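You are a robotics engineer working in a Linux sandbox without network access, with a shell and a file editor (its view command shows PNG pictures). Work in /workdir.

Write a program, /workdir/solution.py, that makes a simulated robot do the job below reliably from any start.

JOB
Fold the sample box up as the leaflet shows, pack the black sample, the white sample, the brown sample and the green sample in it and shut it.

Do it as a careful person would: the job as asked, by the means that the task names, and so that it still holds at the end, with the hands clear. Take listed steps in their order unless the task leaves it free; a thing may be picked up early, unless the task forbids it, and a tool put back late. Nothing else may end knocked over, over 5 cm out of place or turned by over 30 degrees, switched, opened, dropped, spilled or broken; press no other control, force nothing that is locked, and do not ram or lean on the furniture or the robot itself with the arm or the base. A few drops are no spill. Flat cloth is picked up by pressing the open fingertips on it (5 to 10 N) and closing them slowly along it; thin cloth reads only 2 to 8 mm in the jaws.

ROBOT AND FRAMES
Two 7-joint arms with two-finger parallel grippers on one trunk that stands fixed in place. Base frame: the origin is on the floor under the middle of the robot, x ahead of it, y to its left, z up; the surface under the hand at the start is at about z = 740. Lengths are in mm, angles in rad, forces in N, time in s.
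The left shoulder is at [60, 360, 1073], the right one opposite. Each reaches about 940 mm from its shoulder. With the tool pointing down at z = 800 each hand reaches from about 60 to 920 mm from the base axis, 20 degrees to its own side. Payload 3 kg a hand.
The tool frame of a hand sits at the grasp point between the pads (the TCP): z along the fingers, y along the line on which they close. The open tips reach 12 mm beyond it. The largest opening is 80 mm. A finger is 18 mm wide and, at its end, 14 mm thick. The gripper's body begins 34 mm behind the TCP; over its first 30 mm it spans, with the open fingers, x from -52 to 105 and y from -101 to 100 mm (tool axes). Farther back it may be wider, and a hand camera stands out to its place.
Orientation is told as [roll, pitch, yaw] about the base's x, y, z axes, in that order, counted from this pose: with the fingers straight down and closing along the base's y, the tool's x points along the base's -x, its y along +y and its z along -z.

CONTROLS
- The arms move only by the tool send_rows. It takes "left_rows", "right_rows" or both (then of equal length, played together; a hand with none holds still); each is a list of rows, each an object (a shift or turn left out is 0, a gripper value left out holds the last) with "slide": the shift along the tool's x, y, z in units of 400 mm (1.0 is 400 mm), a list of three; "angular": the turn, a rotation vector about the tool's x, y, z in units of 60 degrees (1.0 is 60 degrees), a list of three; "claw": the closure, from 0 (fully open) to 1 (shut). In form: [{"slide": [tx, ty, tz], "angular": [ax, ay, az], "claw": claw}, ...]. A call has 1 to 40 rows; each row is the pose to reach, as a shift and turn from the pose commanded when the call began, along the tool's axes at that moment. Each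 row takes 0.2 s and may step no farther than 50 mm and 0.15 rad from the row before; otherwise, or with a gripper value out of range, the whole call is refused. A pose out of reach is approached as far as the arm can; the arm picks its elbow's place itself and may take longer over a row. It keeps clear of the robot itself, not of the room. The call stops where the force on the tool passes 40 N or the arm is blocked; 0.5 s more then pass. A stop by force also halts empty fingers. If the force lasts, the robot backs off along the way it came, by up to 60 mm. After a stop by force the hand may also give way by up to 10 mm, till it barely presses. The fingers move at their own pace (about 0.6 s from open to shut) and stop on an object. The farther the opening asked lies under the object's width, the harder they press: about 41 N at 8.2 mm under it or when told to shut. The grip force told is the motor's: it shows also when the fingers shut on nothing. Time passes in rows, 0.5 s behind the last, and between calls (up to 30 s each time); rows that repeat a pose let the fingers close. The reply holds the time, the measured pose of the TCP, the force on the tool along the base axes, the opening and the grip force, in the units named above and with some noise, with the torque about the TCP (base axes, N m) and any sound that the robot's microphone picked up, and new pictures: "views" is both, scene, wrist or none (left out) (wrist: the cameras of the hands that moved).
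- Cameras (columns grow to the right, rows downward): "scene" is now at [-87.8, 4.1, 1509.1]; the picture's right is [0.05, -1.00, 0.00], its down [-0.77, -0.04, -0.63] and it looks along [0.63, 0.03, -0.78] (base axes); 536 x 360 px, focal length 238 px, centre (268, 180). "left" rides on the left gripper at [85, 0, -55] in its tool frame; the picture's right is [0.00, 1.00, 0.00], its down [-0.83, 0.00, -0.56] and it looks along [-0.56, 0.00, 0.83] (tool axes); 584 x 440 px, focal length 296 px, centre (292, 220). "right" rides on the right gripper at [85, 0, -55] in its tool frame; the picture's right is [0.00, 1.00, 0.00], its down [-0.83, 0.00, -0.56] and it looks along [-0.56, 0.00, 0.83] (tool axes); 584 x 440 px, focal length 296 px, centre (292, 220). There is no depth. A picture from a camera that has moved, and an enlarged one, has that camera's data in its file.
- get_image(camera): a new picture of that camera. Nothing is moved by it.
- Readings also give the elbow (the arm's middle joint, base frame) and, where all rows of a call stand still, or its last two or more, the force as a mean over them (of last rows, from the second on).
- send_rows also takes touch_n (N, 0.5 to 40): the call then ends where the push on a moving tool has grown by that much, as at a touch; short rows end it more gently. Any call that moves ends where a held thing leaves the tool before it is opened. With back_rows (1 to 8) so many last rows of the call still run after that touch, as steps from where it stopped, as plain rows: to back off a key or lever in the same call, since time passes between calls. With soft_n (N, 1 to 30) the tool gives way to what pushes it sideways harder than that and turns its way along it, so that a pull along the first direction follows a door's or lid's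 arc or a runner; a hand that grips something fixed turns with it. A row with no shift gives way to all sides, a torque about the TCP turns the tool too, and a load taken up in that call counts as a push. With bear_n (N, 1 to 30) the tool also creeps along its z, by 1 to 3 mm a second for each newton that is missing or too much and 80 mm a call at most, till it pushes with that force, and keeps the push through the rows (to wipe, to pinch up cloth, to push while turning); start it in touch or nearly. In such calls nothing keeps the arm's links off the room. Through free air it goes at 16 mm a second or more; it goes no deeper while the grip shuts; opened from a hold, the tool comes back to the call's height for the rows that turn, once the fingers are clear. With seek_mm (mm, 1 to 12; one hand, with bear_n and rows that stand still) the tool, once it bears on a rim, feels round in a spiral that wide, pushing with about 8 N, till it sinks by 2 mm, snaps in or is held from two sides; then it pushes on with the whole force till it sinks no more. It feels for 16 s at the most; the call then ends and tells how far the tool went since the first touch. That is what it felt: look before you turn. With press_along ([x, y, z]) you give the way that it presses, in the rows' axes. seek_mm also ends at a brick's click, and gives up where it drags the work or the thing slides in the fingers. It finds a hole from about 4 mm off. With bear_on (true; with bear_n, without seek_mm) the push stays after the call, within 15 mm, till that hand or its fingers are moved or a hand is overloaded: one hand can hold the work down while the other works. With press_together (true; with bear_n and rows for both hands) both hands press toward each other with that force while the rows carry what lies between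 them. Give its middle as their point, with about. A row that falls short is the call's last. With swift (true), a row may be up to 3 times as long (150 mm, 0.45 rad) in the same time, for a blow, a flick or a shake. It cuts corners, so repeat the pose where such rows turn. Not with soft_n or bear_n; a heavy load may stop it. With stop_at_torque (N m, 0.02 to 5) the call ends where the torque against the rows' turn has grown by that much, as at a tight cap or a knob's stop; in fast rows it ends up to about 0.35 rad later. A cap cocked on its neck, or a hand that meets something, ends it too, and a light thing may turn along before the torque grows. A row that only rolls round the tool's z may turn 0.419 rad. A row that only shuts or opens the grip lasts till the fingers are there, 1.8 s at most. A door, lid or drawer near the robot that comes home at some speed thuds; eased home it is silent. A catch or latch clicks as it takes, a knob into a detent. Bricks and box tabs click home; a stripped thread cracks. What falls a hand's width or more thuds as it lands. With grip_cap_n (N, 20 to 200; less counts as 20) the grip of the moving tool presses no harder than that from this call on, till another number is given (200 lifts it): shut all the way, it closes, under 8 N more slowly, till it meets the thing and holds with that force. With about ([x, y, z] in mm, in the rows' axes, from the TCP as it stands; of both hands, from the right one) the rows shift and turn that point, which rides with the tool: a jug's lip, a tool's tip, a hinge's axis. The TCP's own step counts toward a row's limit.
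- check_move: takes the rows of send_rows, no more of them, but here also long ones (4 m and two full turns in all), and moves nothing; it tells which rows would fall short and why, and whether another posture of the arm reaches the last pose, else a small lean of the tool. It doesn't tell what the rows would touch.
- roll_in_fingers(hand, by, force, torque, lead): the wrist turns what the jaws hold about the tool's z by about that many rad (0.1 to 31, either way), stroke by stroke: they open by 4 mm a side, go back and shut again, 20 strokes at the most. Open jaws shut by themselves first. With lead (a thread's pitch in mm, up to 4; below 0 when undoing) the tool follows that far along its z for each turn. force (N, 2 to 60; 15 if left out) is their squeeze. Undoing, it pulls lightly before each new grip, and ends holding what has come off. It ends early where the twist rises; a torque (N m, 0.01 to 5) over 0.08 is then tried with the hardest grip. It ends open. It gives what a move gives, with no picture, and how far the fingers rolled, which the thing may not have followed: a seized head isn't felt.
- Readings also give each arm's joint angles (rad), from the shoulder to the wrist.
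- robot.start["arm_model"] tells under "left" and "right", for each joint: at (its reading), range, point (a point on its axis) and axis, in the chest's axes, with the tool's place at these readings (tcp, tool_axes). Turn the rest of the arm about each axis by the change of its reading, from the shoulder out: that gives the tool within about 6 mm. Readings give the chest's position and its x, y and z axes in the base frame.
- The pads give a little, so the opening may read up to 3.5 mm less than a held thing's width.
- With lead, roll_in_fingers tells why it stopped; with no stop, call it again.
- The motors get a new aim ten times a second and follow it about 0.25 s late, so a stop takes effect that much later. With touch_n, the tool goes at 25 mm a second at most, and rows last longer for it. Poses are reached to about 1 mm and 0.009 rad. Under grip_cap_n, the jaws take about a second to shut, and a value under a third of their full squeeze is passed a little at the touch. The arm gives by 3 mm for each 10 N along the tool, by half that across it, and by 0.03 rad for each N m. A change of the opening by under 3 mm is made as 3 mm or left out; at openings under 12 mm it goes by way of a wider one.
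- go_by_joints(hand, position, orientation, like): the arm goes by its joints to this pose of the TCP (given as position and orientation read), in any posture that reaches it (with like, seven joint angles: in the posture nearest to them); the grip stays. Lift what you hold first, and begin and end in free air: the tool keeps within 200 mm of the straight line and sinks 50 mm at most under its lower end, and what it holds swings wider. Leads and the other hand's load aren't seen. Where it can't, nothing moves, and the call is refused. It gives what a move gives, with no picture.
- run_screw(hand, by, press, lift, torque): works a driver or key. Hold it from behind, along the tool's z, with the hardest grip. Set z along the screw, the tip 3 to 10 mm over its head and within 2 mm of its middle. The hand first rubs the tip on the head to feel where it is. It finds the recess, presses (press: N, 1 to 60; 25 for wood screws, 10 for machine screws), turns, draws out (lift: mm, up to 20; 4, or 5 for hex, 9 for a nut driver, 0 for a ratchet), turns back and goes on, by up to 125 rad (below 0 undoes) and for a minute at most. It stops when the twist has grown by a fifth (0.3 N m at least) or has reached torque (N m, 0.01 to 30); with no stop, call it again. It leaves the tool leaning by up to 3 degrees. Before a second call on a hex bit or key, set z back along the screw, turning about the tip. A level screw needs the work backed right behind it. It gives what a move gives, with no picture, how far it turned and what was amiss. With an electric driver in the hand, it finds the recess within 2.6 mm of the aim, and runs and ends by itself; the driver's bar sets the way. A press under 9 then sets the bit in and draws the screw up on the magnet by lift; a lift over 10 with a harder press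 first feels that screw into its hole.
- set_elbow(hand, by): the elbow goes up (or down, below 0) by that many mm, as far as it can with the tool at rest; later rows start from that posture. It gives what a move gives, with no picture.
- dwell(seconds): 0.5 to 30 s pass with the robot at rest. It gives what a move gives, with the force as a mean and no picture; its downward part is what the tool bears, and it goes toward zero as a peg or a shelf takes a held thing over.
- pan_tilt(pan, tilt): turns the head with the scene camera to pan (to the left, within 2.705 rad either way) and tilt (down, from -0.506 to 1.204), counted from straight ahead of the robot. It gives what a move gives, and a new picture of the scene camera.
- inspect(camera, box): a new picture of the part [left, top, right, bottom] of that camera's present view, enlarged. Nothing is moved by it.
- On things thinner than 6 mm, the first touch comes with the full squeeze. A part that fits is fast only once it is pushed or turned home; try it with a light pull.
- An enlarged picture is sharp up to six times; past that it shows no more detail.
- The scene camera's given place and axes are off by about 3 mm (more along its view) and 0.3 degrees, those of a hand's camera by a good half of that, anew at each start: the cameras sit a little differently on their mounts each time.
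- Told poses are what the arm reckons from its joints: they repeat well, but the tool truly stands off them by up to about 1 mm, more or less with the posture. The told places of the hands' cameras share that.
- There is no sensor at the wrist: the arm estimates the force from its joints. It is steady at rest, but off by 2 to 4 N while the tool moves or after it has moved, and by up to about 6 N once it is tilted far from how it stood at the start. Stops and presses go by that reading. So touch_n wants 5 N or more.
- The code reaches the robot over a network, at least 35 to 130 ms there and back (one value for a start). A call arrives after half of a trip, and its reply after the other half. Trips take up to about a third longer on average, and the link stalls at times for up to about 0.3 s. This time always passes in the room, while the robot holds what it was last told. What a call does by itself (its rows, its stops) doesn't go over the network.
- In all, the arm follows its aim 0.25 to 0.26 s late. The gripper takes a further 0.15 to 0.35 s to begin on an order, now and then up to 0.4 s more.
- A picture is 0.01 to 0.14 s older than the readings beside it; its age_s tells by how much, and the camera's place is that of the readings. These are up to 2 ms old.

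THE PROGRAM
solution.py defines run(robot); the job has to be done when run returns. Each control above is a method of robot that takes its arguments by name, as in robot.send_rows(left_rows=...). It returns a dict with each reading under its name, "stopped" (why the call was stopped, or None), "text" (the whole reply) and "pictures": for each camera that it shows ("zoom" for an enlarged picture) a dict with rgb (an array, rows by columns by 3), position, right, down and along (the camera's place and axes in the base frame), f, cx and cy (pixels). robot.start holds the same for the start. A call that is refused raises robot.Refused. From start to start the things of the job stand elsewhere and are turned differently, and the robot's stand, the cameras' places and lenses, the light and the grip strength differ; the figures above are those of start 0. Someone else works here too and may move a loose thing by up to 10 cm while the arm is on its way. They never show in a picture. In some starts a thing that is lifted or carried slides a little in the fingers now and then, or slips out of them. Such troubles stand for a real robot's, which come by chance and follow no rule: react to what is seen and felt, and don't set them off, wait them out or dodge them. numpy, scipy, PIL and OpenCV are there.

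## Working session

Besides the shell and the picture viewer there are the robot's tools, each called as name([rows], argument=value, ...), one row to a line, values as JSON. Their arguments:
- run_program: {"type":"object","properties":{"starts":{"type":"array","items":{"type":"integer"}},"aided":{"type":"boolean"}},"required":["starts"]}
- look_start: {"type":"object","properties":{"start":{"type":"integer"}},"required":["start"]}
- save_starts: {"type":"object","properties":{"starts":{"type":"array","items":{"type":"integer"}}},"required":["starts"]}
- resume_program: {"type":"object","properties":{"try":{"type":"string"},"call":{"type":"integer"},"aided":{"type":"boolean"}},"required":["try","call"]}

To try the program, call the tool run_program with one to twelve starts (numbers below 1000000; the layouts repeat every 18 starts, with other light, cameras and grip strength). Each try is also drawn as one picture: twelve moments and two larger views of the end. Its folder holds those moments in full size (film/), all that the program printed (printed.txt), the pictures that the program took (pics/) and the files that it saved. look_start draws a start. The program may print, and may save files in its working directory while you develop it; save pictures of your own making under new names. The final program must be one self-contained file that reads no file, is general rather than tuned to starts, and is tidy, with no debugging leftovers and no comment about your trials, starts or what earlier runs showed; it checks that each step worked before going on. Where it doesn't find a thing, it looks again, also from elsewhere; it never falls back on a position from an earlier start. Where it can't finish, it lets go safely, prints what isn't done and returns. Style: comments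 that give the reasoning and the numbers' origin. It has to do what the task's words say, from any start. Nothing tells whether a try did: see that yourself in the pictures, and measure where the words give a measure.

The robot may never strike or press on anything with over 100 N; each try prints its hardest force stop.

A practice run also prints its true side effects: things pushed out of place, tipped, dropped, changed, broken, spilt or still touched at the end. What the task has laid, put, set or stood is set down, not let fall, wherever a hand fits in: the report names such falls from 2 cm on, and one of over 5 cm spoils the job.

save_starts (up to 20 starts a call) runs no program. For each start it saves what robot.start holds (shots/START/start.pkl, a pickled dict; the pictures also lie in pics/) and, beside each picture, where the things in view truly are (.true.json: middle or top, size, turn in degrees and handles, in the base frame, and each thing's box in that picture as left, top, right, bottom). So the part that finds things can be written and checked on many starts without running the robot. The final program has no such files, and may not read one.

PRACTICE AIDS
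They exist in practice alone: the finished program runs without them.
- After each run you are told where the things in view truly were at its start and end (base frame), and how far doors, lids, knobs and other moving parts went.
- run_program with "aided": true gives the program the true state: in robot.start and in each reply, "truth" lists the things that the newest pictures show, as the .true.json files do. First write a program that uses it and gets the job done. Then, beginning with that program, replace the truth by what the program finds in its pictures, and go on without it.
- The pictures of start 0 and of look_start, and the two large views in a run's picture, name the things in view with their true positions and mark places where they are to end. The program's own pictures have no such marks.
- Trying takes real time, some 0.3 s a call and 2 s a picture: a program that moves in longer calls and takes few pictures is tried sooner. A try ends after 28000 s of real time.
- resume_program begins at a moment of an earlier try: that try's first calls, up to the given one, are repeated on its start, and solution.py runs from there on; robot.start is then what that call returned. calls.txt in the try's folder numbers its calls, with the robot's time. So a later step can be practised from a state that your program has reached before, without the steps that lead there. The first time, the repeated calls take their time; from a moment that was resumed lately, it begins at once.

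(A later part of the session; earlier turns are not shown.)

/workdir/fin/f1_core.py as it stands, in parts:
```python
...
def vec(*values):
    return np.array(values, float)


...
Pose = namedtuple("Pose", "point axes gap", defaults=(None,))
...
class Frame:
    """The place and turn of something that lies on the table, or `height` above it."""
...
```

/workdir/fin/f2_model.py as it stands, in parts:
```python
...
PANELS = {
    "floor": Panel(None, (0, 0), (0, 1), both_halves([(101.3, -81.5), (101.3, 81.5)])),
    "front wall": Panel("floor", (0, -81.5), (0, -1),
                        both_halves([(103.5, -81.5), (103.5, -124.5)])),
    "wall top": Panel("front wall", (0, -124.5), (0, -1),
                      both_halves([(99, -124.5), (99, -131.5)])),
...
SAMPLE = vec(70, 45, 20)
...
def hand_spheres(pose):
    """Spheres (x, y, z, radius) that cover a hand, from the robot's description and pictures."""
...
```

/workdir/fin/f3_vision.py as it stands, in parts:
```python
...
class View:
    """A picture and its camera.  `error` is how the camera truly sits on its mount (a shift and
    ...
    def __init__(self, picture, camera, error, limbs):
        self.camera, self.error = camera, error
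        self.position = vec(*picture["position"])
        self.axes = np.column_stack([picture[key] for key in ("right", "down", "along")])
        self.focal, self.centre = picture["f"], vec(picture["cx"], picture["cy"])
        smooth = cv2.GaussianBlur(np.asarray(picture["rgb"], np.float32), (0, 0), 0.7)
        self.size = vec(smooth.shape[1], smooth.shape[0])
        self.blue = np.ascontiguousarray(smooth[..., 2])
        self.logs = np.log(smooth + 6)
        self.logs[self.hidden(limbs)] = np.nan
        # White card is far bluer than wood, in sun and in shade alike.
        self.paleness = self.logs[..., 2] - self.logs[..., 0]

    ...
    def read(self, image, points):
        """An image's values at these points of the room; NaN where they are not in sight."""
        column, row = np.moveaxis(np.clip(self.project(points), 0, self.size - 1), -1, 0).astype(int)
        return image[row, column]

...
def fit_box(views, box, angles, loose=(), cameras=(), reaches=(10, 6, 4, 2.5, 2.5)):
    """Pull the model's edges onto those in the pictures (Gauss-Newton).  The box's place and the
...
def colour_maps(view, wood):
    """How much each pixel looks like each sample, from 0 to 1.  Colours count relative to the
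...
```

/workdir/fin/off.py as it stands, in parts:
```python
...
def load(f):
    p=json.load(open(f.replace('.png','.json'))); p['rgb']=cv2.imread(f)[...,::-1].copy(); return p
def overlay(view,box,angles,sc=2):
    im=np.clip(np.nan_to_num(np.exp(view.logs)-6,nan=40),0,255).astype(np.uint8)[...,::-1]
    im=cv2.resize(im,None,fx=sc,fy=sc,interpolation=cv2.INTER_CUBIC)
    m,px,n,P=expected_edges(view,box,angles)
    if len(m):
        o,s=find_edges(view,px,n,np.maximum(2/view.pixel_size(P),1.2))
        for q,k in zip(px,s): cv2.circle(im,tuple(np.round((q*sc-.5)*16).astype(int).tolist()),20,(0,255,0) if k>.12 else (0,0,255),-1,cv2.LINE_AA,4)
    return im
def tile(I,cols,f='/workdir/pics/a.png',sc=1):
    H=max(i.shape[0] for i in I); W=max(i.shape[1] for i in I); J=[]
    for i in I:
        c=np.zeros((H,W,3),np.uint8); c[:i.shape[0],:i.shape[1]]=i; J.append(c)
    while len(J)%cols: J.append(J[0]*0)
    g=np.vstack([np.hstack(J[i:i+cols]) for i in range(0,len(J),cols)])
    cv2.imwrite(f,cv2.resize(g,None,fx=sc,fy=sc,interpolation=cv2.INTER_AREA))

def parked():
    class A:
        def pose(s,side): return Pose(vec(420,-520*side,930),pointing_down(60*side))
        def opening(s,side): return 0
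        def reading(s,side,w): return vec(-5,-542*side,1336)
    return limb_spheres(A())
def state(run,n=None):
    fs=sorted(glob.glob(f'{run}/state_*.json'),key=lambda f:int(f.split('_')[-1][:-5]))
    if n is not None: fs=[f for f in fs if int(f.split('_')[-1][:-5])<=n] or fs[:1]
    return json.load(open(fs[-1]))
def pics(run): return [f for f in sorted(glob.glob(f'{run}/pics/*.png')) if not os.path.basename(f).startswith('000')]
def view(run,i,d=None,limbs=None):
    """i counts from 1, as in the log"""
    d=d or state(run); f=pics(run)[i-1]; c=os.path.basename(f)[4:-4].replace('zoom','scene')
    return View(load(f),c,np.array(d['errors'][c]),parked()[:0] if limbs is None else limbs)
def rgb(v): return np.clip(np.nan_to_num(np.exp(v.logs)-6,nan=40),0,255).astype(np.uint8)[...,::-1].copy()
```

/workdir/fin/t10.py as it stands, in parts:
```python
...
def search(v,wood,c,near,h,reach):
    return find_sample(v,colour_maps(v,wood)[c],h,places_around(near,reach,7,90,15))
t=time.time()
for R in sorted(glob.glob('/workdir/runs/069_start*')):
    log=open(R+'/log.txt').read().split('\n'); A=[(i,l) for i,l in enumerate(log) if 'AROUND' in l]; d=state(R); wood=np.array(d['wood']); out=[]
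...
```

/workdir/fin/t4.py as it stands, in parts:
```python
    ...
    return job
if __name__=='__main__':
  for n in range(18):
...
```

run_program(starts=[37,45,52,53], aided=true)

```text
start 37: the program ran to its end; ended at 56 s after 34 calls; force stops 0; side effects: none; picture: runs/078_start37/film.png
truly, at the start (base frame, mm): sample box middle [475.0, 21.0, 741.0], turned -78.0 degrees; sample middle [615.0, -318.0, 762.0], turned 73.0 degrees; sample box inside top [477.0, 21.0, 743.0], turned -78.0 degrees; sample middle [541.0, -292.0, 762.0], turned 66.0 degrees; sample middle [468.0, -265.0, 762.0], turned 68.0 degrees; sample middle [395.0, -239.0, 762.0], turned 75.0 degrees; sample box back wall middle [576.0, 43.0, 741.0], turned to -0.0 degrees (shut 90.0, open 0.0); sample board middle [505.0, -279.0, 746.0], turned 70.0 degrees; sample box left back ear middle [550.0, 163.0, 741.0], turned to 0.0 degrees (shut 90.0, open 0.0); sample box left side middle [449.0, 142.0, 741.0], turned to 0.0 degrees (shut 90.0, open 0.0); sample box right back ear middle [601.0, -78.0, 741.0], turned to 0.0 degrees (shut 90.0, open 0.0); sample box right side middle [501.0, -99.0, 741.0], turned to 0.0 degrees (shut 90.0, open 0.0); sample box lid middle [672.0, 63.0, 741.0], turned to 0.0 degrees (shut 90.0, open 0.0); sample box front wall middle [374.0, 0.0, 741.0], turned to -0.0 degrees (shut 90.0, open 0.0); sample box wall top middle [350.0, -6.0, 741.0], turned to -0.0 degrees (shut 90.0, open 0.0); sample box left lid wing middle [651.0, 174.0, 741.0], turned to 0.0 degrees (shut 90.0, open 0.0)
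truly, at the end (base frame, mm): sample box middle [475.0, 21.0, 741.0], turned -78.0 degrees; sample middle [615.0, -318.0, 762.0], turned 73.0 degrees; sample box inside top [477.0, 21.0, 743.0], turned -78.0 degrees; sample middle [541.0, -292.0, 762.0], turned 66.0 degrees; sample middle [468.0, -265.0, 762.0], turned 68.0 degrees; sample middle [395.0, -239.0, 762.0], turned 75.0 degrees; sample board middle [505.0, -279.0, 746.0], turned 70.0 degrees; box leaflet middle [765.0, 418.0, 873.0], turned -90.0 degrees
truly, parts that move: sample box back wall turns from 90 (shut) to 0 (open) degrees: -0 at the start, -0 to -0 on the way, -0 at the end; sample box left back ear turns from 90 (shut) to 0 (open) degrees: 0 at the start, 0 to 0 on the way, 0 at the end; sample box left side turns from 90 (shut) to 0 (open) degrees: 0 at the start, 0 to 0 on the way, 0 at the end; sample box right back ear turns from 90 (shut) to 0 (open) degrees: 0 at the start, 0 to 0 on the way, 0 at the end; sample box right side turns from 90 (shut) to 0 (open) degrees: 0 at the start, 0 to 0 on the way, 0 at the end; sample box lid turns from 90 (shut) to 0 (open) degrees: 0 at the start, 0 to 0 on the way, 0 at the end; sample box front wall turns from 90 (shut) to 0 (open) degrees: -0 at the start, -0 to -0 on the way, -0 at the end; sample box wall top turns from 90 (shut) to 0 (open) degrees: -0 at the start, -0 to -0 on the way, -0 at the end

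start 45: the program ran to its end; ended at 60 s after 33 calls; force stops 0; side effects: none; picture: runs/078_start45/film.png
truly, at the start (base frame, mm): sample box middle [543.0, 128.0, 741.0], turned -74.0 degrees; sample middle [562.0, -82.0, 762.0], turned -112.0 degrees; sample box inside top [545.0, 129.0, 743.0], turned -74.0 degrees; sample middle [633.0, -116.0, 762.0], turned -119.0 degrees; sample middle [703.0, -150.0, 762.0], turned -117.0 degrees; sample middle [774.0, -183.0, 762.0], turned -110.0 degrees; sample box left side middle [510.0, 247.0, 741.0], turned to 0.0 degrees (shut 90.0, open 0.0); sample box left front ear middle [409.0, 218.0, 741.0], turned to -0.0 degrees (shut 90.0, open 0.0); sample board middle [668.0, -133.0, 746.0], turned -115.0 degrees; sample box front wall middle [444.0, 100.0, 741.0], turned to -0.0 degrees (shut 90.0, open 0.0); sample box wall top middle [420.0, 94.0, 741.0], turned to -0.0 degrees (shut 90.0, open 0.0); sample box inner wall middle [397.0, 87.0, 741.0], turned to 0.0 degrees (shut 90.0, open 0.0); sample box left back ear middle [609.0, 275.0, 741.0], turned to 0.0 degrees (shut 90.0, open 0.0); sample box back wall middle [643.0, 157.0, 741.0], turned to -0.0 degrees (shut 90.0, open 0.0); sample box right side middle [577.0, 10.0, 741.0], turned to 0.0 degrees (shut 90.0, open 0.0); sample box right front ear middle [476.0, -19.0, 741.0], turned to -0.0 degrees (shut 90.0, open 0.0)
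truly, at the end (base frame, mm): sample box middle [543.0, 128.0, 741.0], turned -74.0 degrees; sample middle [562.0, -82.0, 762.0], turned -112.0 degrees; sample box inside top [545.0, 129.0, 743.0], turned -74.0 degrees; sample middle [633.0, -116.0, 762.0], turned -119.0 degrees; sample middle [703.0, -150.0, 762.0], turned -117.0 degrees; sample middle [774.0, -183.0, 762.0], turned -110.0 degrees; box leaflet middle [749.0, 542.0, 873.0], turned -101.0 degrees; sample box left side middle [510.0, 247.0, 741.0], turned to 0.0 degrees (shut 90.0, open 0.0); sample box left front ear middle [409.0, 218.0, 741.0], turned to -0.0 degrees (shut 90.0, open 0.0); sample box left back ear middle [609.0, 275.0, 741.0], turned to 0.0 degrees (shut 90.0, open 0.0); sample box left lid wing middle [709.0, 293.0, 741.0], turned to 0.0 degrees (shut 90.0, open 0.0)
truly, parts that move: sample box left side turns from 90 (shut) to 0 (open) degrees: 0 at the start, 0 to 0 on the way, 0 at the end; sample box left front ear turns from 90 (shut) to 0 (open) degrees: -0 at the start, -0 to -0 on the way, -0 at the end; sample box front wall turns from 90 (shut) to 0 (open) degrees: -0 at the start, -0 to -0 on the way, -0 at the end; sample box wall top turns from 90 (shut) to 0 (open) degrees: -0 at the start, -0 to -0 on the way, -0 at the end; sample box inner wall turns from 90 (shut) to 0 (open) degrees: 0 at the start, 0 to 0 on the way, 0 at the end; sample box left back ear turns from 90 (shut) to 0 (open) degrees: 0 at the start, 0 to 0 on the way, 0 at the end; sample box back wall turns from 90 (shut) to 0 (open) degrees: -0 at the start, -0 to -0 on the way, -0 at the end; sample box right side turns from 90 (shut) to 0 (open) degrees: 0 at the start, 0 to 0 on the way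, 0 at the end

start 52: the program ran to its end; ended at 56 s after 33 calls; force stops 0; side effects: none; picture: runs/078_start52/film.png
truly, at the start (base frame, mm): sample box middle [426.0, 20.0, 741.0], turned -92.0 degrees; sample middle [435.0, -222.0, 762.0], turned -98.0 degrees; sample box inside top [428.0, 20.0, 743.0], turned -92.0 degrees; sample middle [512.0, -236.0, 762.0], turned -105.0 degrees; sample middle [589.0, -250.0, 762.0], turned -103.0 degrees; sample middle [665.0, -265.0, 762.0], turned -96.0 degrees; sample box back wall middle [529.0, 17.0, 741.0], turned to -0.0 degrees (shut 90.0, open 0.0); sample box left back ear middle [533.0, 140.0, 741.0], turned to 0.0 degrees (shut 90.0, open 0.0); sample box left side middle [430.0, 143.0, 741.0], turned to 0.0 degrees (shut 90.0, open 0.0); sample box lid middle [627.0, 14.0, 741.0], turned to 0.0 degrees (shut 90.0, open 0.0); sample box right back ear middle [525.0, -106.0, 741.0], turned to 0.0 degrees (shut 90.0, open 0.0); sample box right side middle [422.0, -103.0, 741.0], turned to 0.0 degrees (shut 90.0, open 0.0); sample box front wall middle [323.0, 23.0, 741.0], turned to -0.0 degrees (shut 90.0, open 0.0); sample box left lid wing middle [634.0, 127.0, 741.0], turned to 0.0 degrees (shut 90.0, open 0.0); sample box wall top middle [298.0, 24.0, 741.0], turned to -0.0 degrees (shut 90.0, open 0.0); sample box left front ear middle [325.0, 146.0, 741.0], turned to -0.0 degrees (shut 90.0, open 0.0)
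truly, at the end (base frame, mm): sample box middle [426.0, 20.0, 741.0], turned -92.0 degrees; sample middle [435.0, -222.0, 762.0], turned -98.0 degrees; sample box inside top [428.0, 20.0, 743.0], turned -92.0 degrees; sample middle [512.0, -236.0, 762.0], turned -105.0 degrees; sample middle [589.0, -250.0, 762.0], turned -103.0 degrees; sample middle [665.0, -265.0, 762.0], turned -96.0 degrees; box leaflet middle [742.0, 409.0, 873.0], turned -82.0 degrees; sample board middle [550.0, -243.0, 746.0], turned -101.0 degrees; drop cloth middle [778.0, -540.0, 765.0], its own corners [[858.0, -637.0, 747.0], [811.0, -543.0, 741.0], [860.0, -462.0, 780.0], [696.0, -536.0, 743.0]], 16% lying open
truly, parts that move: sample box back wall turns from 90 (shut) to 0 (open) degrees: -0 at the start, -0 to -0 on the way, -0 at the end; sample box left back ear turns from 90 (shut) to 0 (open) degrees: 0 at the start, 0 to 0 on the way, 0 at the end; sample box left side turns from 90 (shut) to 0 (open) degrees: 0 at the start, 0 to 0 on the way, 0 at the end; sample box lid turns from 90 (shut) to 0 (open) degrees: 0 at the start, 0 to 0 on the way, 0 at the end; sample box right back ear turns from 90 (shut) to 0 (open) degrees: 0 at the start, 0 to 0 on the way, 0 at the end; sample box right side turns from 90 (shut) to 0 (open) degrees: 0 at the start, 0 to 0 on the way, 0 at the end; sample box front wall turns from 90 (shut) to 0 (open) degrees: -0 at the start, -0 to -0 on the way, -0 at the end; sample box left lid wing turns from 90 (shut) to 0 (open) degrees: 0 at the start, 0 to 0 on the way, 0 at the end

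start 53: the program ran to its end; ended at 60 s after 34 calls; force stops 0; side effects: none; picture: runs/078_start53/film.png
truly, at the start (base frame, mm): sample box middle [443.0, 110.0, 741.0], turned -98.0 degrees; sample middle [751.0, -164.0, 762.0], turned 78.0 degrees; sample box inside top [445.0, 109.0, 743.0], turned -98.0 degrees; sample middle [676.0, -145.0, 762.0], turned 71.0 degrees; sample middle [600.0, -125.0, 762.0], turned 73.0 degrees; sample middle [525.0, -105.0, 762.0], turned 80.0 degrees; sample board middle [638.0, -135.0, 746.0], turned 75.0 degrees; sample box left lid wing middle [662.0, 192.0, 741.0], turned to 0.0 degrees (shut 90.0, open 0.0); sample box left back ear middle [563.0, 216.0, 741.0], turned to 0.0 degrees (shut 90.0, open 0.0); drop cloth middle [829.0, -439.0, 765.0], its own corners [[908.0, -536.0, 747.0], [861.0, -442.0, 741.0], [910.0, -362.0, 780.0], [746.0, -436.0, 743.0]], 16% lying open; sample box lid middle [642.0, 80.0, 741.0], turned to 0.0 degrees (shut 90.0, open 0.0); sample box back wall middle [545.0, 94.0, 741.0], turned to -0.0 degrees (shut 90.0, open 0.0); sample box left side middle [461.0, 231.0, 741.0], turned to 0.0 degrees (shut 90.0, open 0.0); sample box lid flap middle [735.0, 66.0, 741.0], turned to 0.0 degrees (shut 90.0, open 0.0); box leaflet middle [723.0, 500.0, 873.0], turned -87.0 degrees; sample box right lid wing middle [628.0, -33.0, 741.0], turned to 0.0 degrees (shut 90.0, open 0.0)
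truly, at the end (base frame, mm): sample box middle [443.0, 110.0, 741.0], turned -98.0 degrees; sample middle [751.0, -164.0, 762.0], turned 78.0 degrees; sample box inside top [445.0, 109.0, 743.0], turned -98.0 degrees; sample middle [676.0, -145.0, 762.0], turned 71.0 degrees; sample middle [600.0, -125.0, 762.0], turned 73.0 degrees; sample middle [525.0, -105.0, 762.0], turned 80.0 degrees; box leaflet middle [723.0, 500.0, 873.0], turned -87.0 degrees; sample box left front ear middle [357.0, 247.0, 741.0], turned to 0.0 degrees (shut 90.0, open 0.0); sample box left side middle [461.0, 231.0, 741.0], turned to 0.0 degrees (shut 90.0, open 0.0); sample box left back ear middle [563.0, 216.0, 741.0], turned to 0.0 degrees (shut 90.0, open 0.0)
truly, parts that move: sample box left lid wing turns from 90 (shut) to 0 (open) degrees: 0 at the start, 0 to 0 on the way, 0 at the end; sample box left back ear turns from 90 (shut) to 0 (open) degrees: 0 at the start, 0 to 0 on the way, 0 at the end; sample box lid turns from 90 (shut) to 0 (open) degrees: 0 at the start, 0 to 0 on the way, 0 at the end; sample box back wall turns from 90 (shut) to 0 (open) degrees: -0 at the start, -0 to -0 on the way, -0 at the end; sample box left side turns from 90 (shut) to 0 (open) degrees: 0 at the start, 0 to 0 on the way, 0 at the end; sample box lid flap turns from 90 (shut) to 0 (open) degrees: 0 at the start, 0 to 0 on the way, 0 at the end; sample box right lid wing turns from 90 (shut) to 0 (open) degrees: 0 at the start, 0 to 0 on the way, 0 at the end; sample box left front ear turns from 90 (shut) to 0 (open) degrees: 0 at the start, 0 to 0 on the way, 0 at the end
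```

```bash
cd /workdir/fin; cat > smp.sh <<'E'
#!/bin/bash
for d in /workdir/runs/$1_start*; do echo "== ${d##*start}" $(grep AROUND $d/log.txt | sed -n 2p | sed 's/.*) (\([0-9,]*\)) cpu/head err (\1) cpu/'); grep -E "SAMPLE|Trace|Error|PRINT" $d/log.txt | sed -E 's/ SAMPLE #[0-9]+ //; s/ \([-0-9,]+\) err/ e/g; s/ z12//g; s/reach 70//' | cut -c1-120; done
E
chmod +x smp.sh; ./smp.sh 078; cat > t11.py <<'E'
from off import *
I=[]
for s,p,c in ((37,14,'black'),(45,14,'black'),(45,17,'green'),(52,14,'black'),(52,16,'brown'),(53,14,'black')):
    R='/workdir/runs/078_start%d'%s; d=state(R); v=view(R,p,d); wood={k:np.array(x) for k,x in d['wood'].items()}
    im=rgb(v); m=np.nan_to_num(colour_maps(v,wood)[c]); 
    I+= [im[:260], np.dstack([(m*255).astype(np.uint8)]*3)[:260]]
tile(I,4,sc=0.6)
E
python3 t11.py
```

```text
== 37 head err (4,2,3,2) cpu 0.3
p14 black right  h12 0.80 e(-0.8,-0.4,0.0) h3 0.66 e(-2.5,0.5,-1.0)
p15 white right  h12 1.00 e(-1.1,1.0,1.0) h3 0.66 e(-6.0,1.6,1.0)
p16 brown right  h12 0.85 e(1.4,0.9,0.0) h3 0.64 e(0.8,0.6,-3.0)
p17 green right  h12 0.82 e(-0.3,0.4,-1.0) h3 0.70 e(0.9,-0.0,-1.0)
== 45 head err (2,2,2,2) cpu 0.3
p14 black right  h12 0.74 e(2.5,2.0,1.0) h3 0.64 e(-4.2,1.4,-2.0)
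p15 white right  h12 1.00 e(1.3,0.6,0.0) h3 0.56 e(-1.1,0.9,2.0)
p16 brown right  h12 0.86 e(0.8,1.2,0.0) h3 0.52 e(-1.5,2.7,-2.0)
p17 green right  h12 0.85 e(1.0,0.7,-1.0) h3 0.61 e(-6.2,-1.0,-1.0)
== 52 head err (1,0,2,1) cpu 0.3
p14 black right  h12 0.77 e(1.7,0.6,-2.0) h3 0.60 e(-3.5,-4.2,-2.0)
p15 white right  h12 1.00 e(1.6,1.4,1.0) h3 0.63 e(-0.2,1.6,2.0)
p16 brown right  h12 0.88 e(3.3,0.9,1.0) h3 0.56 e(0.5,1.0,-2.0)
p17 green right  h12 0.87 e(-1.9,-1.3,0.0) h3 0.65 e(4.7,-1.4,1.0)
== 53 head err (5,5,5,6) cpu 0.3
p14 black right  h12 0.80 e(5.5,1.0,0.0) h3 0.61 e(3.7,1.4,-1.0)
p15 white right  h12 0.99 e(5.0,0.9,0.0) h3 0.65 e(-0.3,0.1,2.0)
p16 brown right  h12 0.87 e(7.6,1.0,0.0) h3 0.65 e(6.6,1.8,0.0)
p17 green right  h12 0.82 e(-5.4,-0.4,0.0) h3 0.65 e(6.1,0.3,2.0)
```

View /workdir/pics/a.png

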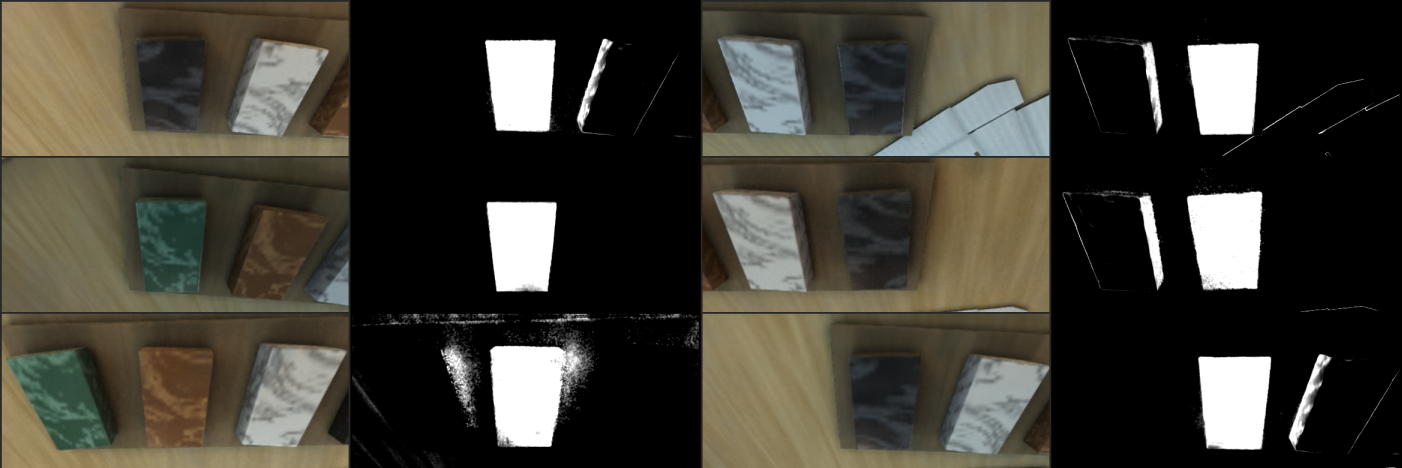

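```bash
cd /workdir/fin; grep -h CALIB /workdir/runs/07[78]_start*/log.txt | cut -c1-260; ls /workdir/runs | tail -4
```

```text
 CALIB True (0.99) (506.9,115.8,31.8) err (-0.1,0.8,-0.2)  {'scene': '(-0.49,-0.40,-2.16,0.22,-0.06,0.03)', 'left': '(1.83,2.01,-1.56,-0.00,0.17,-0.10)', 'right': '(1.28,-1.58,-1.73,0.00,-0.08,0.05)'}
 CALIB True (0.98) (474.2,21.3,-78.1) err (-0.8,0.3,-0.1)  {'scene': '(-1.40,-2.44,-3.34,0.09,0.14,0.04)', 'left': '(0.30,-0.21,-3.01,-0.14,0.05,0.00)', 'right': '(-1.47,2.13,-4.12,-0.00,0.04,-0.10)'}
 CALIB True (0.99) (480.1,179.4,-101.3) err (1.1,-1.6,-0.3)  {'scene': '(1.34,-0.77,-2.34,0.03,0.08,0.15)', 'left': '(0.41,0.61,2.90,0.08,0.00,0.06)', 'right': '(0.15,0.12,1.33,0.05,0.06,-0.03)'}
 CALIB True (1.00) (526.7,37.3,-84.6) err (-1.3,0.3,0.4)  {'scene': '(0.05,-1.01,-4.18,0.16,-0.02,0.07)', 'left': '(2.24,-0.03,-2.09,-0.12,0.01,0.33)', 'right': '(-1.75,-0.63,-1.31,-0.03,0.09,-0.29)'}
 CALIB True (0.99) (542.7,127.1,-74.2) err (-0.3,-0.9,-0.2)  {'scene': '(0.37,-1.33,0.42,0.18,0.16,0.04)', 'left': '(0.70,0.05,0.18,-0.06,-0.02,0.06)', 'right': '(-0.14,0.14,-2.70,-0.11,0.16,-0.04)'}
 CALIB True (0.99) (567.2,160.4,-87.3) err (0.2,-0.6,-0.3)  {'scene': '(0.43,-1.62,0.21,-0.08,-0.15,0.01)', 'left': '(1.40,0.06,1.91,0.09,-0.04,0.14)', 'right': '(-1.01,-0.45,-4.06,-0.10,0.01,-0.09)'}
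 CALIB True (0.98) (401.4,-13.0,-84.4) err (0.4,-1.0,-0.4)  {'scene': '(-1.08,1.06,0.95,-0.19,-0.08,0.19)', 'left': '(1.04,-0.25,-3.43,-0.07,-0.08,0.05)', 'right': '(-0.51,0.66,0.29,-0.23,0.12,-0.12)'}
 CALIB True (0.99) (457.9,91.4,-111.5) err (-1.1,0.4,0.5)  {'scene': '(-0.52,-0.12,-0.65,0.01,-0.12,-0.17)', 'left': '(0.04,-0.51,-1.73,-0.01,-0.18,-0.04)', 'right': '(0.49,-0.44,-0.90,-0.08,0.09,0.06)'}
 CALIB True (0.99) (426.8,19.0,-91.9) err (0.8,-1.0,0.1)  {'scene': '(0.16,-2.37,0.45,0.26,0.13,0.00)', 'left': '(-0.48,-0.61,-1.00,0.12,-0.09,0.03)', 'right': '(-1.43,-2.00,5.48,-0.05,-0.03,-0.12)'}
 CALIB True (0.88) (447.2,106.8,-98.3) err (4.2,-3.2,-0.3)  {'scene': '(3.59,-1.66,1.94,-0.23,-0.02,-0.09)', 'left': '(3.10,-2.97,-2.42,-0.01,-0.16,0.16)', 'right': '(-0.77,-5.89,-1.76,-0.02,0.07,-0.02)'}
 CALIB True (0.99) (474.0,21.3,-78.1) err (-1.0,0.3,-0.1)  {'scene': '(-1.90,-2.55,-3.70,0.07,0.15,0.03)', 'left': '(0.07,0.05,-2.85,-0.12,0.04,-0.00)', 'right': '(-1.38,2.11,-3.90,-0.01,0.04,-0.11)'}
 CALIB True (0.99) (542.9,127.2,-74.2) err (-0.1,-0.8,-0.2)  {'scene': '(0.41,-1.56,0.51,0.18,0.16,0.03)', 'left': '(0.73,0.08,0.23,-0.06,-0.02,0.05)', 'right': '(-0.25,0.15,-2.74,-0.12,0.14,-0.03)'}
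 CALIB True (0.99) (426.9,19.1,-91.9) err (0.9,-0.9,0.1)  {'scene': '(0.24,-2.53,0.50,0.26,0.12,-0.01)', 'left': '(-0.49,-0.66,-1.06,0.11,-0.08,0.02)', 'right': '(-1.15,-1.76,5.31,-0.02,-0.04,-0.11)'}
 CALIB True (0.88) (447.1,106.7,-98.2) err (4.1,-3.3,-0.2)  {'scene': '(3.48,-1.61,1.60,-0.23,-0.01,-0.11)', 'left': '(3.09,-2.75,-2.41,-0.03,-0.18,0.13)', 'right': '(-0.76,-5.63,-1.63,-0.03,0.06,-0.02)'}
078_start37
078_start45
078_start52
078_start53
```

```bash
cd /workdir/fin; head -30 /workdir/runs/078_start53/log.txt | cut -c1-170 | grep -v "#[0-9]* [0-9]* \(send\|go_by\)"; cat > t12.py <<'E'
from off import *
import re
R='/workdir/runs/078_start53'; d=state(R); I=[]
print([os.path.basename(f) for f in pics(R)[:12]])
box=Frame(*d['box'][:3]); ang=dict.fromkeys(PANELS,0.)
for p in (7,8,9,10,11):
    v=view(R,p,d); I.append(overlay(v,box,ang,1))
tile(I,3,sc=0.9)
E
python3 t12.py
```

```text
 LOOK #6 p3 share (0.94) (449.1,110.5,-98.3) err (6.1,0.5,-0.3)  cpu 0.1
 AROUND p6 leaflet (734,500,-86) (723,500,-87) board (648,-132,76) edge (293,100,0) samples bl(759,-163,78) wh(683,-144,72) br(607,-126,73) gr(531,-105,80) (8,7,7,6) cpu 
 LOOK #22 p11 share (0.96) (448.9,110.4,-98.3) err (5.9,0.4,-0.3)  cpu 0.1
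 CALIB True (0.88) (447.1,106.7,-98.2) err (4.1,-3.3,-0.2)  {'scene': '(3.48,-1.61,1.60,-0.23,-0.01,-0.11)', 'left': '(3.09,-2.75,-2.41,-0.03,-0.18,0.13)', 'right': '(-0.
 AROUND p13 leaflet (728,495,-86) (723,500,-87) board (643,-140,76) edge (293,100,0) samples bl(756,-165,78) wh(681,-147,71) br(604,-128,72) gr(530,-108,80) (5,5,5,6) cpu
 SAMPLE #26 p14 black right reach 70 h12 0.80 (751,-170,78) err(5.5,1.0,0.0) z12 h3 0.61 (752,-168,77) err(3.7,1.4,-1.0) z12
 SAMPLE #28 p15 white right reach 70 h12 0.99 (675,-150,71) err(5.0,0.9,0.0) z12 h3 0.65 (676,-145,73) err(-0.3,0.1,2.0) z12
 SAMPLE #30 p16 brown right reach 70 h12 0.87 (599,-133,73) err(7.6,1.0,0.0) z12 h3 0.65 (600,-132,73) err(6.6,1.8,0.0) z12
 SAMPLE #32 p17 green right reach 70 h12 0.82 (524,-110,-100) err(-5.4,-0.4,0.0) z12 h3 0.65 (524,-111,82) err(6.1,0.3,2.0) z12
END #34 t=60 real=75 []
['006_scene.png', '007_zoom.png', '008_zoom.png', '009_right.png', '010_zoom.png', '011_zoom.png', '014_left.png', '016_left.png', '022_right.png', '024_right.png', '028_zoom.png', '029_zoom.png']
```

View /workdir/pics/a.png

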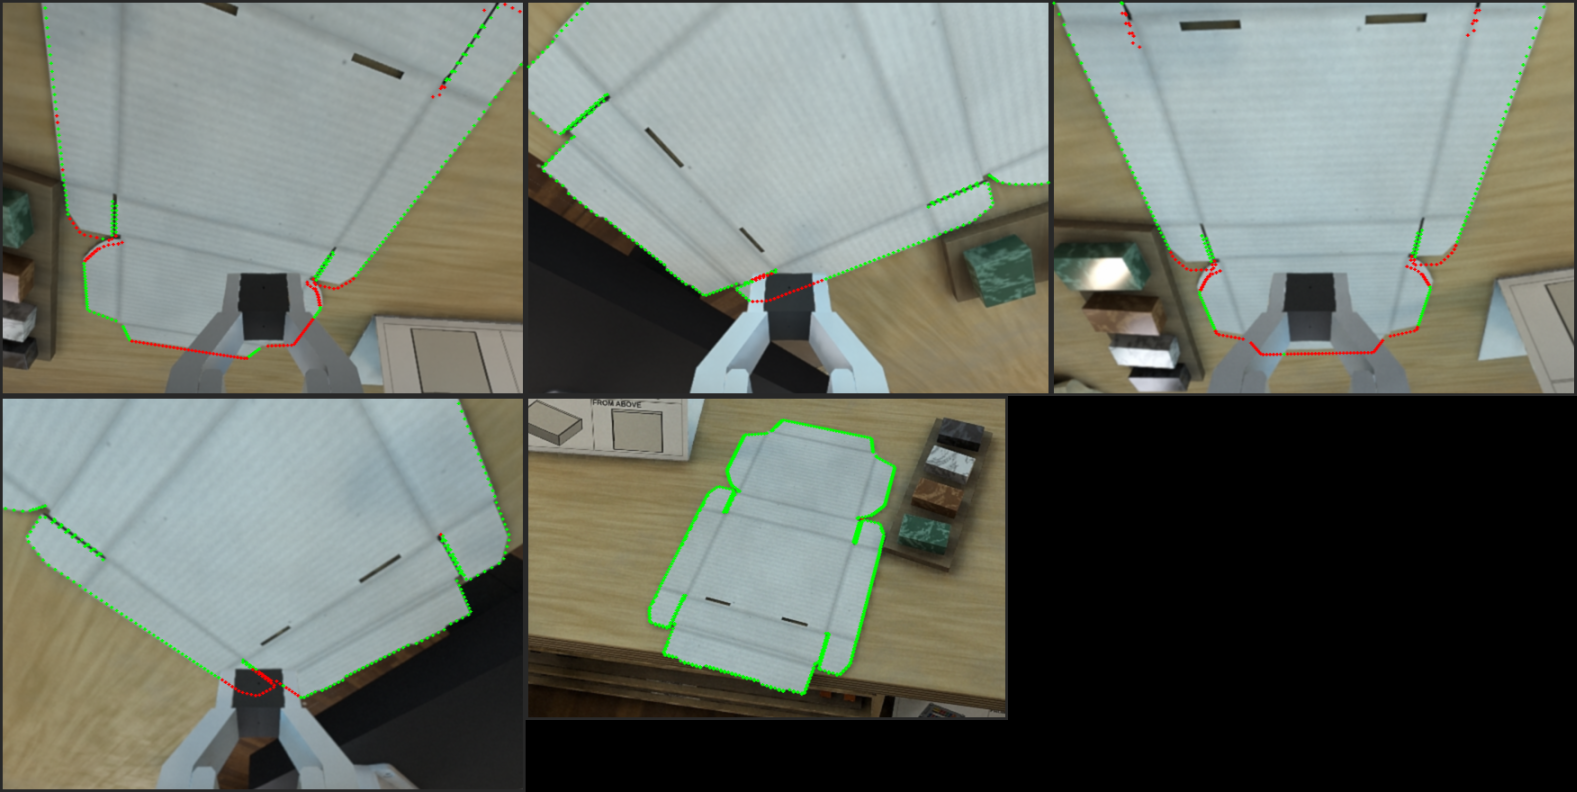

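```bash
cd /workdir/fin; cat > t12.py <<'E'
from off import *
import re,pickle
def limbs_of(p):
    r,dn,al=(np.array(p[k]) for k in('right','down','along')); x=-.83*dn-.56*al; z=-.56*dn+.83*al
    ax=np.column_stack([x,r,z]); return hand_spheres(Pose(np.array(p['position'])-ax@vec(85,0,-55),ax,0))+(0,0,0,3)
def sets():
    for R in sorted(glob.glob('/workdir/runs/069_start*')+glob.glob('/workdir/runs/077_start*')):
        log=open(R+'/log.txt').read().split('\n'); i=[k for k,l in enumerate(log) if 'CALIB' in l][0]
        m=re.search(r' p(\d+) .*?\) \(([^)]*)\) err \(([^)]*)\)',log[i-1]); p=int(m.group(1)); est=vec(*map(float,m.group(2).split(','))); tr=est-vec(*map(float,m.group(3).split(',')))
        F=pics(R)[p-5:p]; yield R[-11:],[(load(f),os.path.basename(f)[4:-4].replace('zoom','scene')) for f in F],est,tr
def mk(ps):
    E={c:np.zeros(6) for c in('scene','left','right')}
    return [View(p,c,E[c],parked() if c=='scene' else limbs_of(p)) for p,c in ps],E
flat=dict.fromkeys(PANELS,0.)
if __name__=='__main__':
  for n,ps,est,tr in sets():
    out=[]
    for reaches in ((12,8,5,3,2.5,2.5),(12,12,12,8,8,5,5,3,2.5,2.5),(20,16,12,10,8,6,5,4,3,2.5,2.5)):
        vs,E=mk(ps); b,_,s=fit_box(vs,Frame(*est),flat,cameras=list(E),reaches=reaches); e=b.place-tr
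        out.append('%.2f (%.1f,%.1f,%.1f)'%(s,*e))
    print(n,'head',est-tr,' | '.join(out))
E
python3 t12.py
```

```text
069_start38 head [-0.8  0.6 -0.1] 0.99 (1.1,-1.6,-0.2) | 0.99 (1.1,-1.6,-0.3) | 0.99 (1.1,-1.6,-0.2)
069_start39 head [-0.6 -1.6  0.3] 0.99 (-1.0,-1.2,0.3) | 0.99 (-1.0,-1.2,0.3) | 0.99 (-1.0,-1.2,0.3)
069_start40 head [-4.6 -0.4  0.5] 1.00 (-1.6,0.3,0.4) | 1.00 (-1.6,0.3,0.4) | 1.00 (-1.6,0.3,0.4)
069_start41 head [ 1.3 -2.6  0.3] 0.99 (-0.6,1.5,0.2) | 0.98 (-0.6,1.5,0.2) | 0.99 (-0.6,1.5,0.2)
069_start42 head [3.5 0.2 0.4] 0.99 (0.6,1.0,0.4) | 0.99 (0.6,1.0,0.4) | 0.99 (0.6,0.9,0.4)
069_start43 head [3.  4.3 0.2] 0.90 (-3.4,0.7,0.1) | 0.89 (-3.4,0.7,0.1) | 0.89 (-3.7,0.8,0.1)
069_start44 head [ 7.2 -1.9 -0.1] 1.00 (-0.8,-0.5,0.0) | 1.00 (-0.8,-0.5,0.0) | 1.00 (-0.8,-0.5,0.0)
069_start45 head [-6.3  1.4 -0.1] 1.00 (-0.3,-0.6,-0.2) | 1.00 (-0.3,-0.6,-0.2) | 1.00 (-0.3,-0.6,-0.2)
069_start46 head [ 0.5 -2.4 -0.3] 0.99 (0.2,-0.5,-0.3) | 0.99 (0.2,-0.5,-0.3) | 0.99 (0.2,-0.5,-0.3)
069_start47 head [0.7 2.3 0.2] 0.99 (0.4,0.4,0.1) | 0.99 (0.4,0.4,0.1) | 0.99 (0.4,0.4,0.1)
069_start49 head [-4.8 -0.4  0.6] 1.00 (0.7,-0.9,0.4) | 1.00 (0.7,-1.0,0.4) | 1.00 (0.7,-0.9,0.4)
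069_start50 head [0.  3.6 0.1] 0.98 (-0.8,0.3,0.2) | 0.98 (-0.8,0.3,0.2) | 0.98 (-0.8,0.3,0.2)
077_start36 head [-4.1 -2.6 -0.2] 0.99 (-0.1,0.8,-0.2) | 0.99 (-0.1,0.8,-0.2) | 0.99 (-0.1,0.8,-0.2)
077_start37 head [-4.7  1.2  0. ] 0.97 (-0.8,0.3,-0.0) | 0.97 (-0.7,0.3,-0.0) | 0.97 (-0.8,0.3,-0.0)
077_start38 head [-0.8  0.6 -0.1] 0.99 (1.2,-1.6,-0.3) | 0.99 (1.2,-1.6,-0.3) | 0.99 (1.2,-1.6,-0.3)
077_start40 head [-4.5 -0.3  0.5] 1.00 (-1.3,0.3,0.4) | 1.00 (-1.3,0.3,0.4) | 1.00 (-1.3,0.2,0.4)
077_start45 head [-6.2  1.4 -0.1] 0.99 (-0.2,-0.9,-0.2) | 0.99 (-0.2,-0.9,-0.2) | 0.99 (-0.2,-0.9,-0.2)
077_start46 head [ 0.4 -2.8 -0.4] 0.99 (0.2,-0.6,-0.3) | 0.99 (0.2,-0.6,-0.3) | 0.99 (0.2,-0.6,-0.3)
077_start48 head [ 5.4 -3.3 -0.3] 0.98 (0.4,-1.0,-0.4) | 0.98 (0.3,-1.0,-0.4) | 0.98 (0.4,-1.0,-0.4)
077_start51 head [-1.1 -1.9  0.3] 0.98 (-1.1,0.4,0.5) | 0.99 (-1.1,0.4,0.5) | 0.99 (-1.1,0.4,0.5)
077_start52 head [-6.7  0.4  0.1] 1.00 (0.8,-0.9,0.1) | 1.00 (0.8,-0.9,0.1) | 1.00 (0.8,-1.0,0.1)
077_start53 head [ 6.   0.5 -0.3] 0.88 (4.3,-3.2,-0.3) | 0.88 (4.4,-3.2,-0.3) | 0.88 (4.5,-3.2,-0.3)
```

```bash
cd /workdir/fin; cat > t13.py <<'E'
from t12 import *
for n,ps,est,tr in sets():
    if n[-2:] not in ('43','53','44','52'): continue
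    print(n)
    for k in range(4):
        vs,E=mk(ps); v=vs[k]; b,_,s=fit_box([v],Frame(*tr),flat,reaches=(12,10,8,5,3,2.5,2.5))
        vs,E=mk(ps); v=vs[k]; b2,_,s2=fit_box([v],Frame(*tr),flat,cameras=[v.camera],reaches=(12,10,8,5,3,2.5,2.5))
        print('  ',v.camera,v.position,'f %.1f'%v.focal,v.centre,'age',ps[k][0].get('age_s'),'%.2f'%s,b.place-tr,'| free cam %.2f'%s2,b2.place-tr,np.round(v.error,2))
E
python3 t13.py; cat /workdir/runs/078_start53/pics/014_left.json
```

```text
069_start43
   left [522.5 200.4 931.6] f 296.3 [292. 220.] age 0.034 0.54 [-5.3  0.7  1.4] | free cam 1.00 [1.5 1.2 0.3] [ 0.   1.2 -3.9 -0.1 -0.  -0. ]
   left [661.1 281.1 932.7] f 296.3 [292. 220.] age 0.024 0.80 [3.8 3.1 1.7] | free cam 1.00 [-1.1  2.8  0.4] [-0.   1.3 -4.2  0.1 -0.  -0. ]
   right [519.5 230.2 933.4] f 296.3 [292. 220.] age 0.033 0.98 [ 4.1 -2.4  0.1] | free cam 0.99 [ 4.7 -2.   0. ] [ 0.  -0.3  0.9 -0.1  0.1  0. ]
   right [658.4 150.6 934. ] f 296.3 [292. 220.] age 0.023 0.95 [0.  0.5 0.1] | free cam 1.00 [-0.   0.4  0.1] [-0.  -0.1  0.3  0.   0.   0. ]
069_start44
   left [445.8 150.3 933.7] f 296.3 [292. 220.] age 0.039 0.59 [-5.4 -6.5 -0.1] | free cam 1.00 [ 0.3 -2.7  0.2] [-0.   1.3 -4.2 -0.2  0.   0. ]
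   left [584.7 230.3 934.4] f 296.3 [292. 220.] age 0.029 0.73 [3.1 1.  1.7] | free cam 0.99 [-3.1 -0.   0.3] [ 0.   1.4 -4.6  0.  -0.1 -0.1]
   right [445.2 181.5 932.5] f 296.3 [292. 220.] age 0.03 0.72 [ 2.3 -0.2  0.3] | free cam 0.99 [ 0.9  0.7 -0.2] [ 0.  -0.8  2.5 -0.   0.1  0.1]
   right [584.5 101.6 933.1] f 296.3 [292. 220.] age 0.016 0.81 [-4.2  1.   0.2] | free cam 0.96 [-2.3  0.7 -0.2] [-0.  -0.6  1.8  0.1  0.   0. ]
077_start52
   left [335.3   5.7 932.6] f 296.3 [292. 220.] age 0.043 0.99 [ 2.4 -0.1  0.2] | free cam 0.99 [ 2.2 -0.   0.2] [ 0. -0. -0.  0.  0.  0.]
   left [473.7  84.6 933.6] f 296.3 [292. 220.] age 0.04 1.00 [ 1.  -2.7  0.2] | free cam 1.00 [ 0.9 -2.2  0.2] [-0.   0.2 -0.6  0.1 -0.  -0. ]
   right [335.3  35.6 932.9] f 296.3 [292. 220.] age 0.038 0.42 [ 3.9 -2.8  0.1] | free cam 0.99 [-0.   0.8 -0.1] [ 0.  -1.8  6.  -0.1 -0.  -0. ]
   right [473.7 -45.3 933.4] f 296.3 [292. 220.] age 0.029 0.58 [-6.9 -1.5  1.2] | free cam 0.97 [-0.7 -2.3 -0.1] [-0.  -1.6  5.3  0.1  0.   0. ]
077_start53
   left [365.6  93.8 930.4] f 296.3 [292. 220.] age 0.04 1.00 [ 0.8 -4.7  0.1] | free cam 0.99 [ 0.8 -4.5  0.2] [ 0.  -0.2  0.6 -0.1  0.   0. ]
   left [504.1 173.9 931.4] f 296.3 [292. 220.] age 0.045 0.99 [ 0.2 -4.7  0. ] | free cam 0.99 [-0.1 -4.3  0. ] [-0.   0.1 -0.2  0.  -0.1 -0. ]
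   right [364.6 126.2 934.5] f 296.3 [292. 220.] age 0.04 0.81 [-1.8 -1.4 -0.4] | free cam 1.00 [-1.7 -1.2 -0.4] [ 0.  -0.7  2.4 -0.2  0.1  0. ]
   right [503.2  46.2 934.9] f 296.3 [292. 220.] age 0.045 0.84 [-1.7  2.2  0. ] | free cam 0.99 [-0.1  1.3 -0.4] [-0.  -0.5  1.6  0.1  0.1  0. ]
{"position": [364.0, 93.6, 932.0], "right": [-0.1729, 0.9849, 0.0039], "down": [0.816, 0.1411, 0.5606], "along": [0.5516, 0.1002, -0.828], "f": 296.3, "cx": 292.0, "cy": 220.0, "age_s": 0.024}
```

```bash
cd /workdir/fin; cat > t13.py <<'E'
from t12 import *
for n,ps,est,tr in sets():
    o=[]
    for k in (0,2):
        vs,E=mk(ps); b,_,s=fit_box(vs[k:k+2],Frame(*est),flat,cameras=[vs[k].camera],reaches=(12,8,5,3,2.5,2.5))
        o.append('%s %.2f %s cam %s'%(vs[k].camera[0],s,b.place-tr,vs[k].error[:3]))
    print(n[4:],' | '.join(o))
E
python3 t13.py
```

```text
start38 l 1.00 [ 1.6 -1.8 -0.2] cam [0.7 0.1 3.1] | r 1.00 [ 0.3 -1.  -0.4] cam [0.2 0.4 1.8]
start39 l 0.99 [-0.1 -1.   0.6] cam [ 0.4 -0.9  2.3] | r 0.99 [-2.  -1.1  0.1] cam [-1.  -0.6 -1.8]
start40 l 0.99 [-1.9 -0.1  0.8] cam [ 2.2  0.1 -1.8] | r 1.00 [-1.6  0.5  0. ] cam [-1.5 -1.  -0.9]
start41 l 0.99 [-1.3  1.2  0.2] cam [-1.   0.8 -1.6] | r 0.99 [-0.4  2.2  0.1] cam [-1.1 -2.2 -1.3]
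start42 l 0.99 [0.8 1.8 0.8] cam [ 1.6  0.7 -3.7] | r 0.99 [0.8 0.1 0.3] cam [-0.4  0.4 -0.9]
start43 l 1.00 [0.1 2.1 0.3] cam [ 1.   0.7 -4.5] | r 0.99 [ 1.5 -1.5  0. ] cam [-0.1 -2.5 -0.9]
start44 l 1.00 [-1.2 -1.4  0.2] cam [ 1.5  0.7 -4.9] | r 0.99 [-0.9  0.1 -0.2] cam [-0.7 -1.8  1.3]
start45 l 1.00 [ 0.2 -0.6 -0.1] cam [ 0.4 -0.   0.4] | r 0.99 [-0.9 -0.6 -0.3] cam [ 0.7  1.2 -2.1]
start46 l 0.99 [ 0.8 -0.2 -0.1] cam [ 1.6 -0.3  1.7] | r 0.99 [-0.2 -0.8 -0.4] cam [-1.2 -0.3 -4.1]
start47 l 0.99 [0.1 1.4 0.2] cam [-1.7  0.2 -4.8] | r 1.00 [ 0.9 -0.2 -0. ] cam [-0.5  0.1  1. ]
start49 l 0.98 [ 1.5 -1.2  0.6] cam [-1.6 -0.  -5.3] | r 0.99 [-0.2 -0.5  0.3] cam [-0.5 -0.6  0. ]
start50 l 0.99 [-0.5  1.1  0.3] cam [-1.4 -0.9 -0.4] | r 0.99 [-0.5 -0.7  0.2] cam [-2.4 -0.2 -2.2]
start36 l 1.00 [-0.5  0.7 -0.3] cam [ 1.8  2.  -1.6] | r 0.99 [ 1.1  0.6 -0. ] cam [ 0.6 -1.  -0.9]
start37 l 0.99 [-2.  -1.3  0.1] cam [-0.2  1.3 -2. ] | r 0.97 [-0.9  0.9 -0.2] cam [-0.9  2.  -3.6]
start38 l 1.00 [ 1.6 -1.7 -0.2] cam [0.6 0.3 2.9] | r 0.99 [ 0.4 -1.1 -0.4] cam [0.  0.6 1.6]
start40 l 1.00 [-1.6  0.   0.8] cam [ 2.2  0.1 -1.8] | r 0.99 [-1.2  0.4  0. ] cam [-1.6 -0.8 -1.1]
start45 l 1.00 [ 0.4 -0.7 -0.1] cam [0.6 0.1 0.2] | r 0.99 [-1.2 -1.  -0.4] cam [ 0.7  0.9 -2.5]
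start46 l 0.99 [ 0.8 -0.2 -0.1] cam [ 1.7 -0.3  1.6] | r 0.99 [-0.1 -0.8 -0.4] cam [-1.2 -0.4 -4.2]
start48 l 0.99 [ 0.9 -1.1 -0.3] cam [ 0.9 -0.1 -3.4] | r 0.99 [-1.  -0.5 -0.6] cam [0.4 1.8 1. ]
start51 l 1.00 [-2.1  0.1  0.6] cam [-1.3  0.2 -1.1] | r 0.99 [-0.8  0.9  0.4] cam [ 0.8 -0.  -0.8]
start52 l 0.90 [-2.4  0.1  0.2] cam [ 0.8 -3.1 -2.2] | r 1.00 [-0.1 -0.5 -0.1] cam [-1.  -1.4  6. ]
start53 l 0.99 [ 0.5 -4.5  0.1] cam [ 0.1 -0.2 -0.1] | r 0.99 [-1.9  0.7 -0.5] cam [ 1.1 -0.8  1.9]
```

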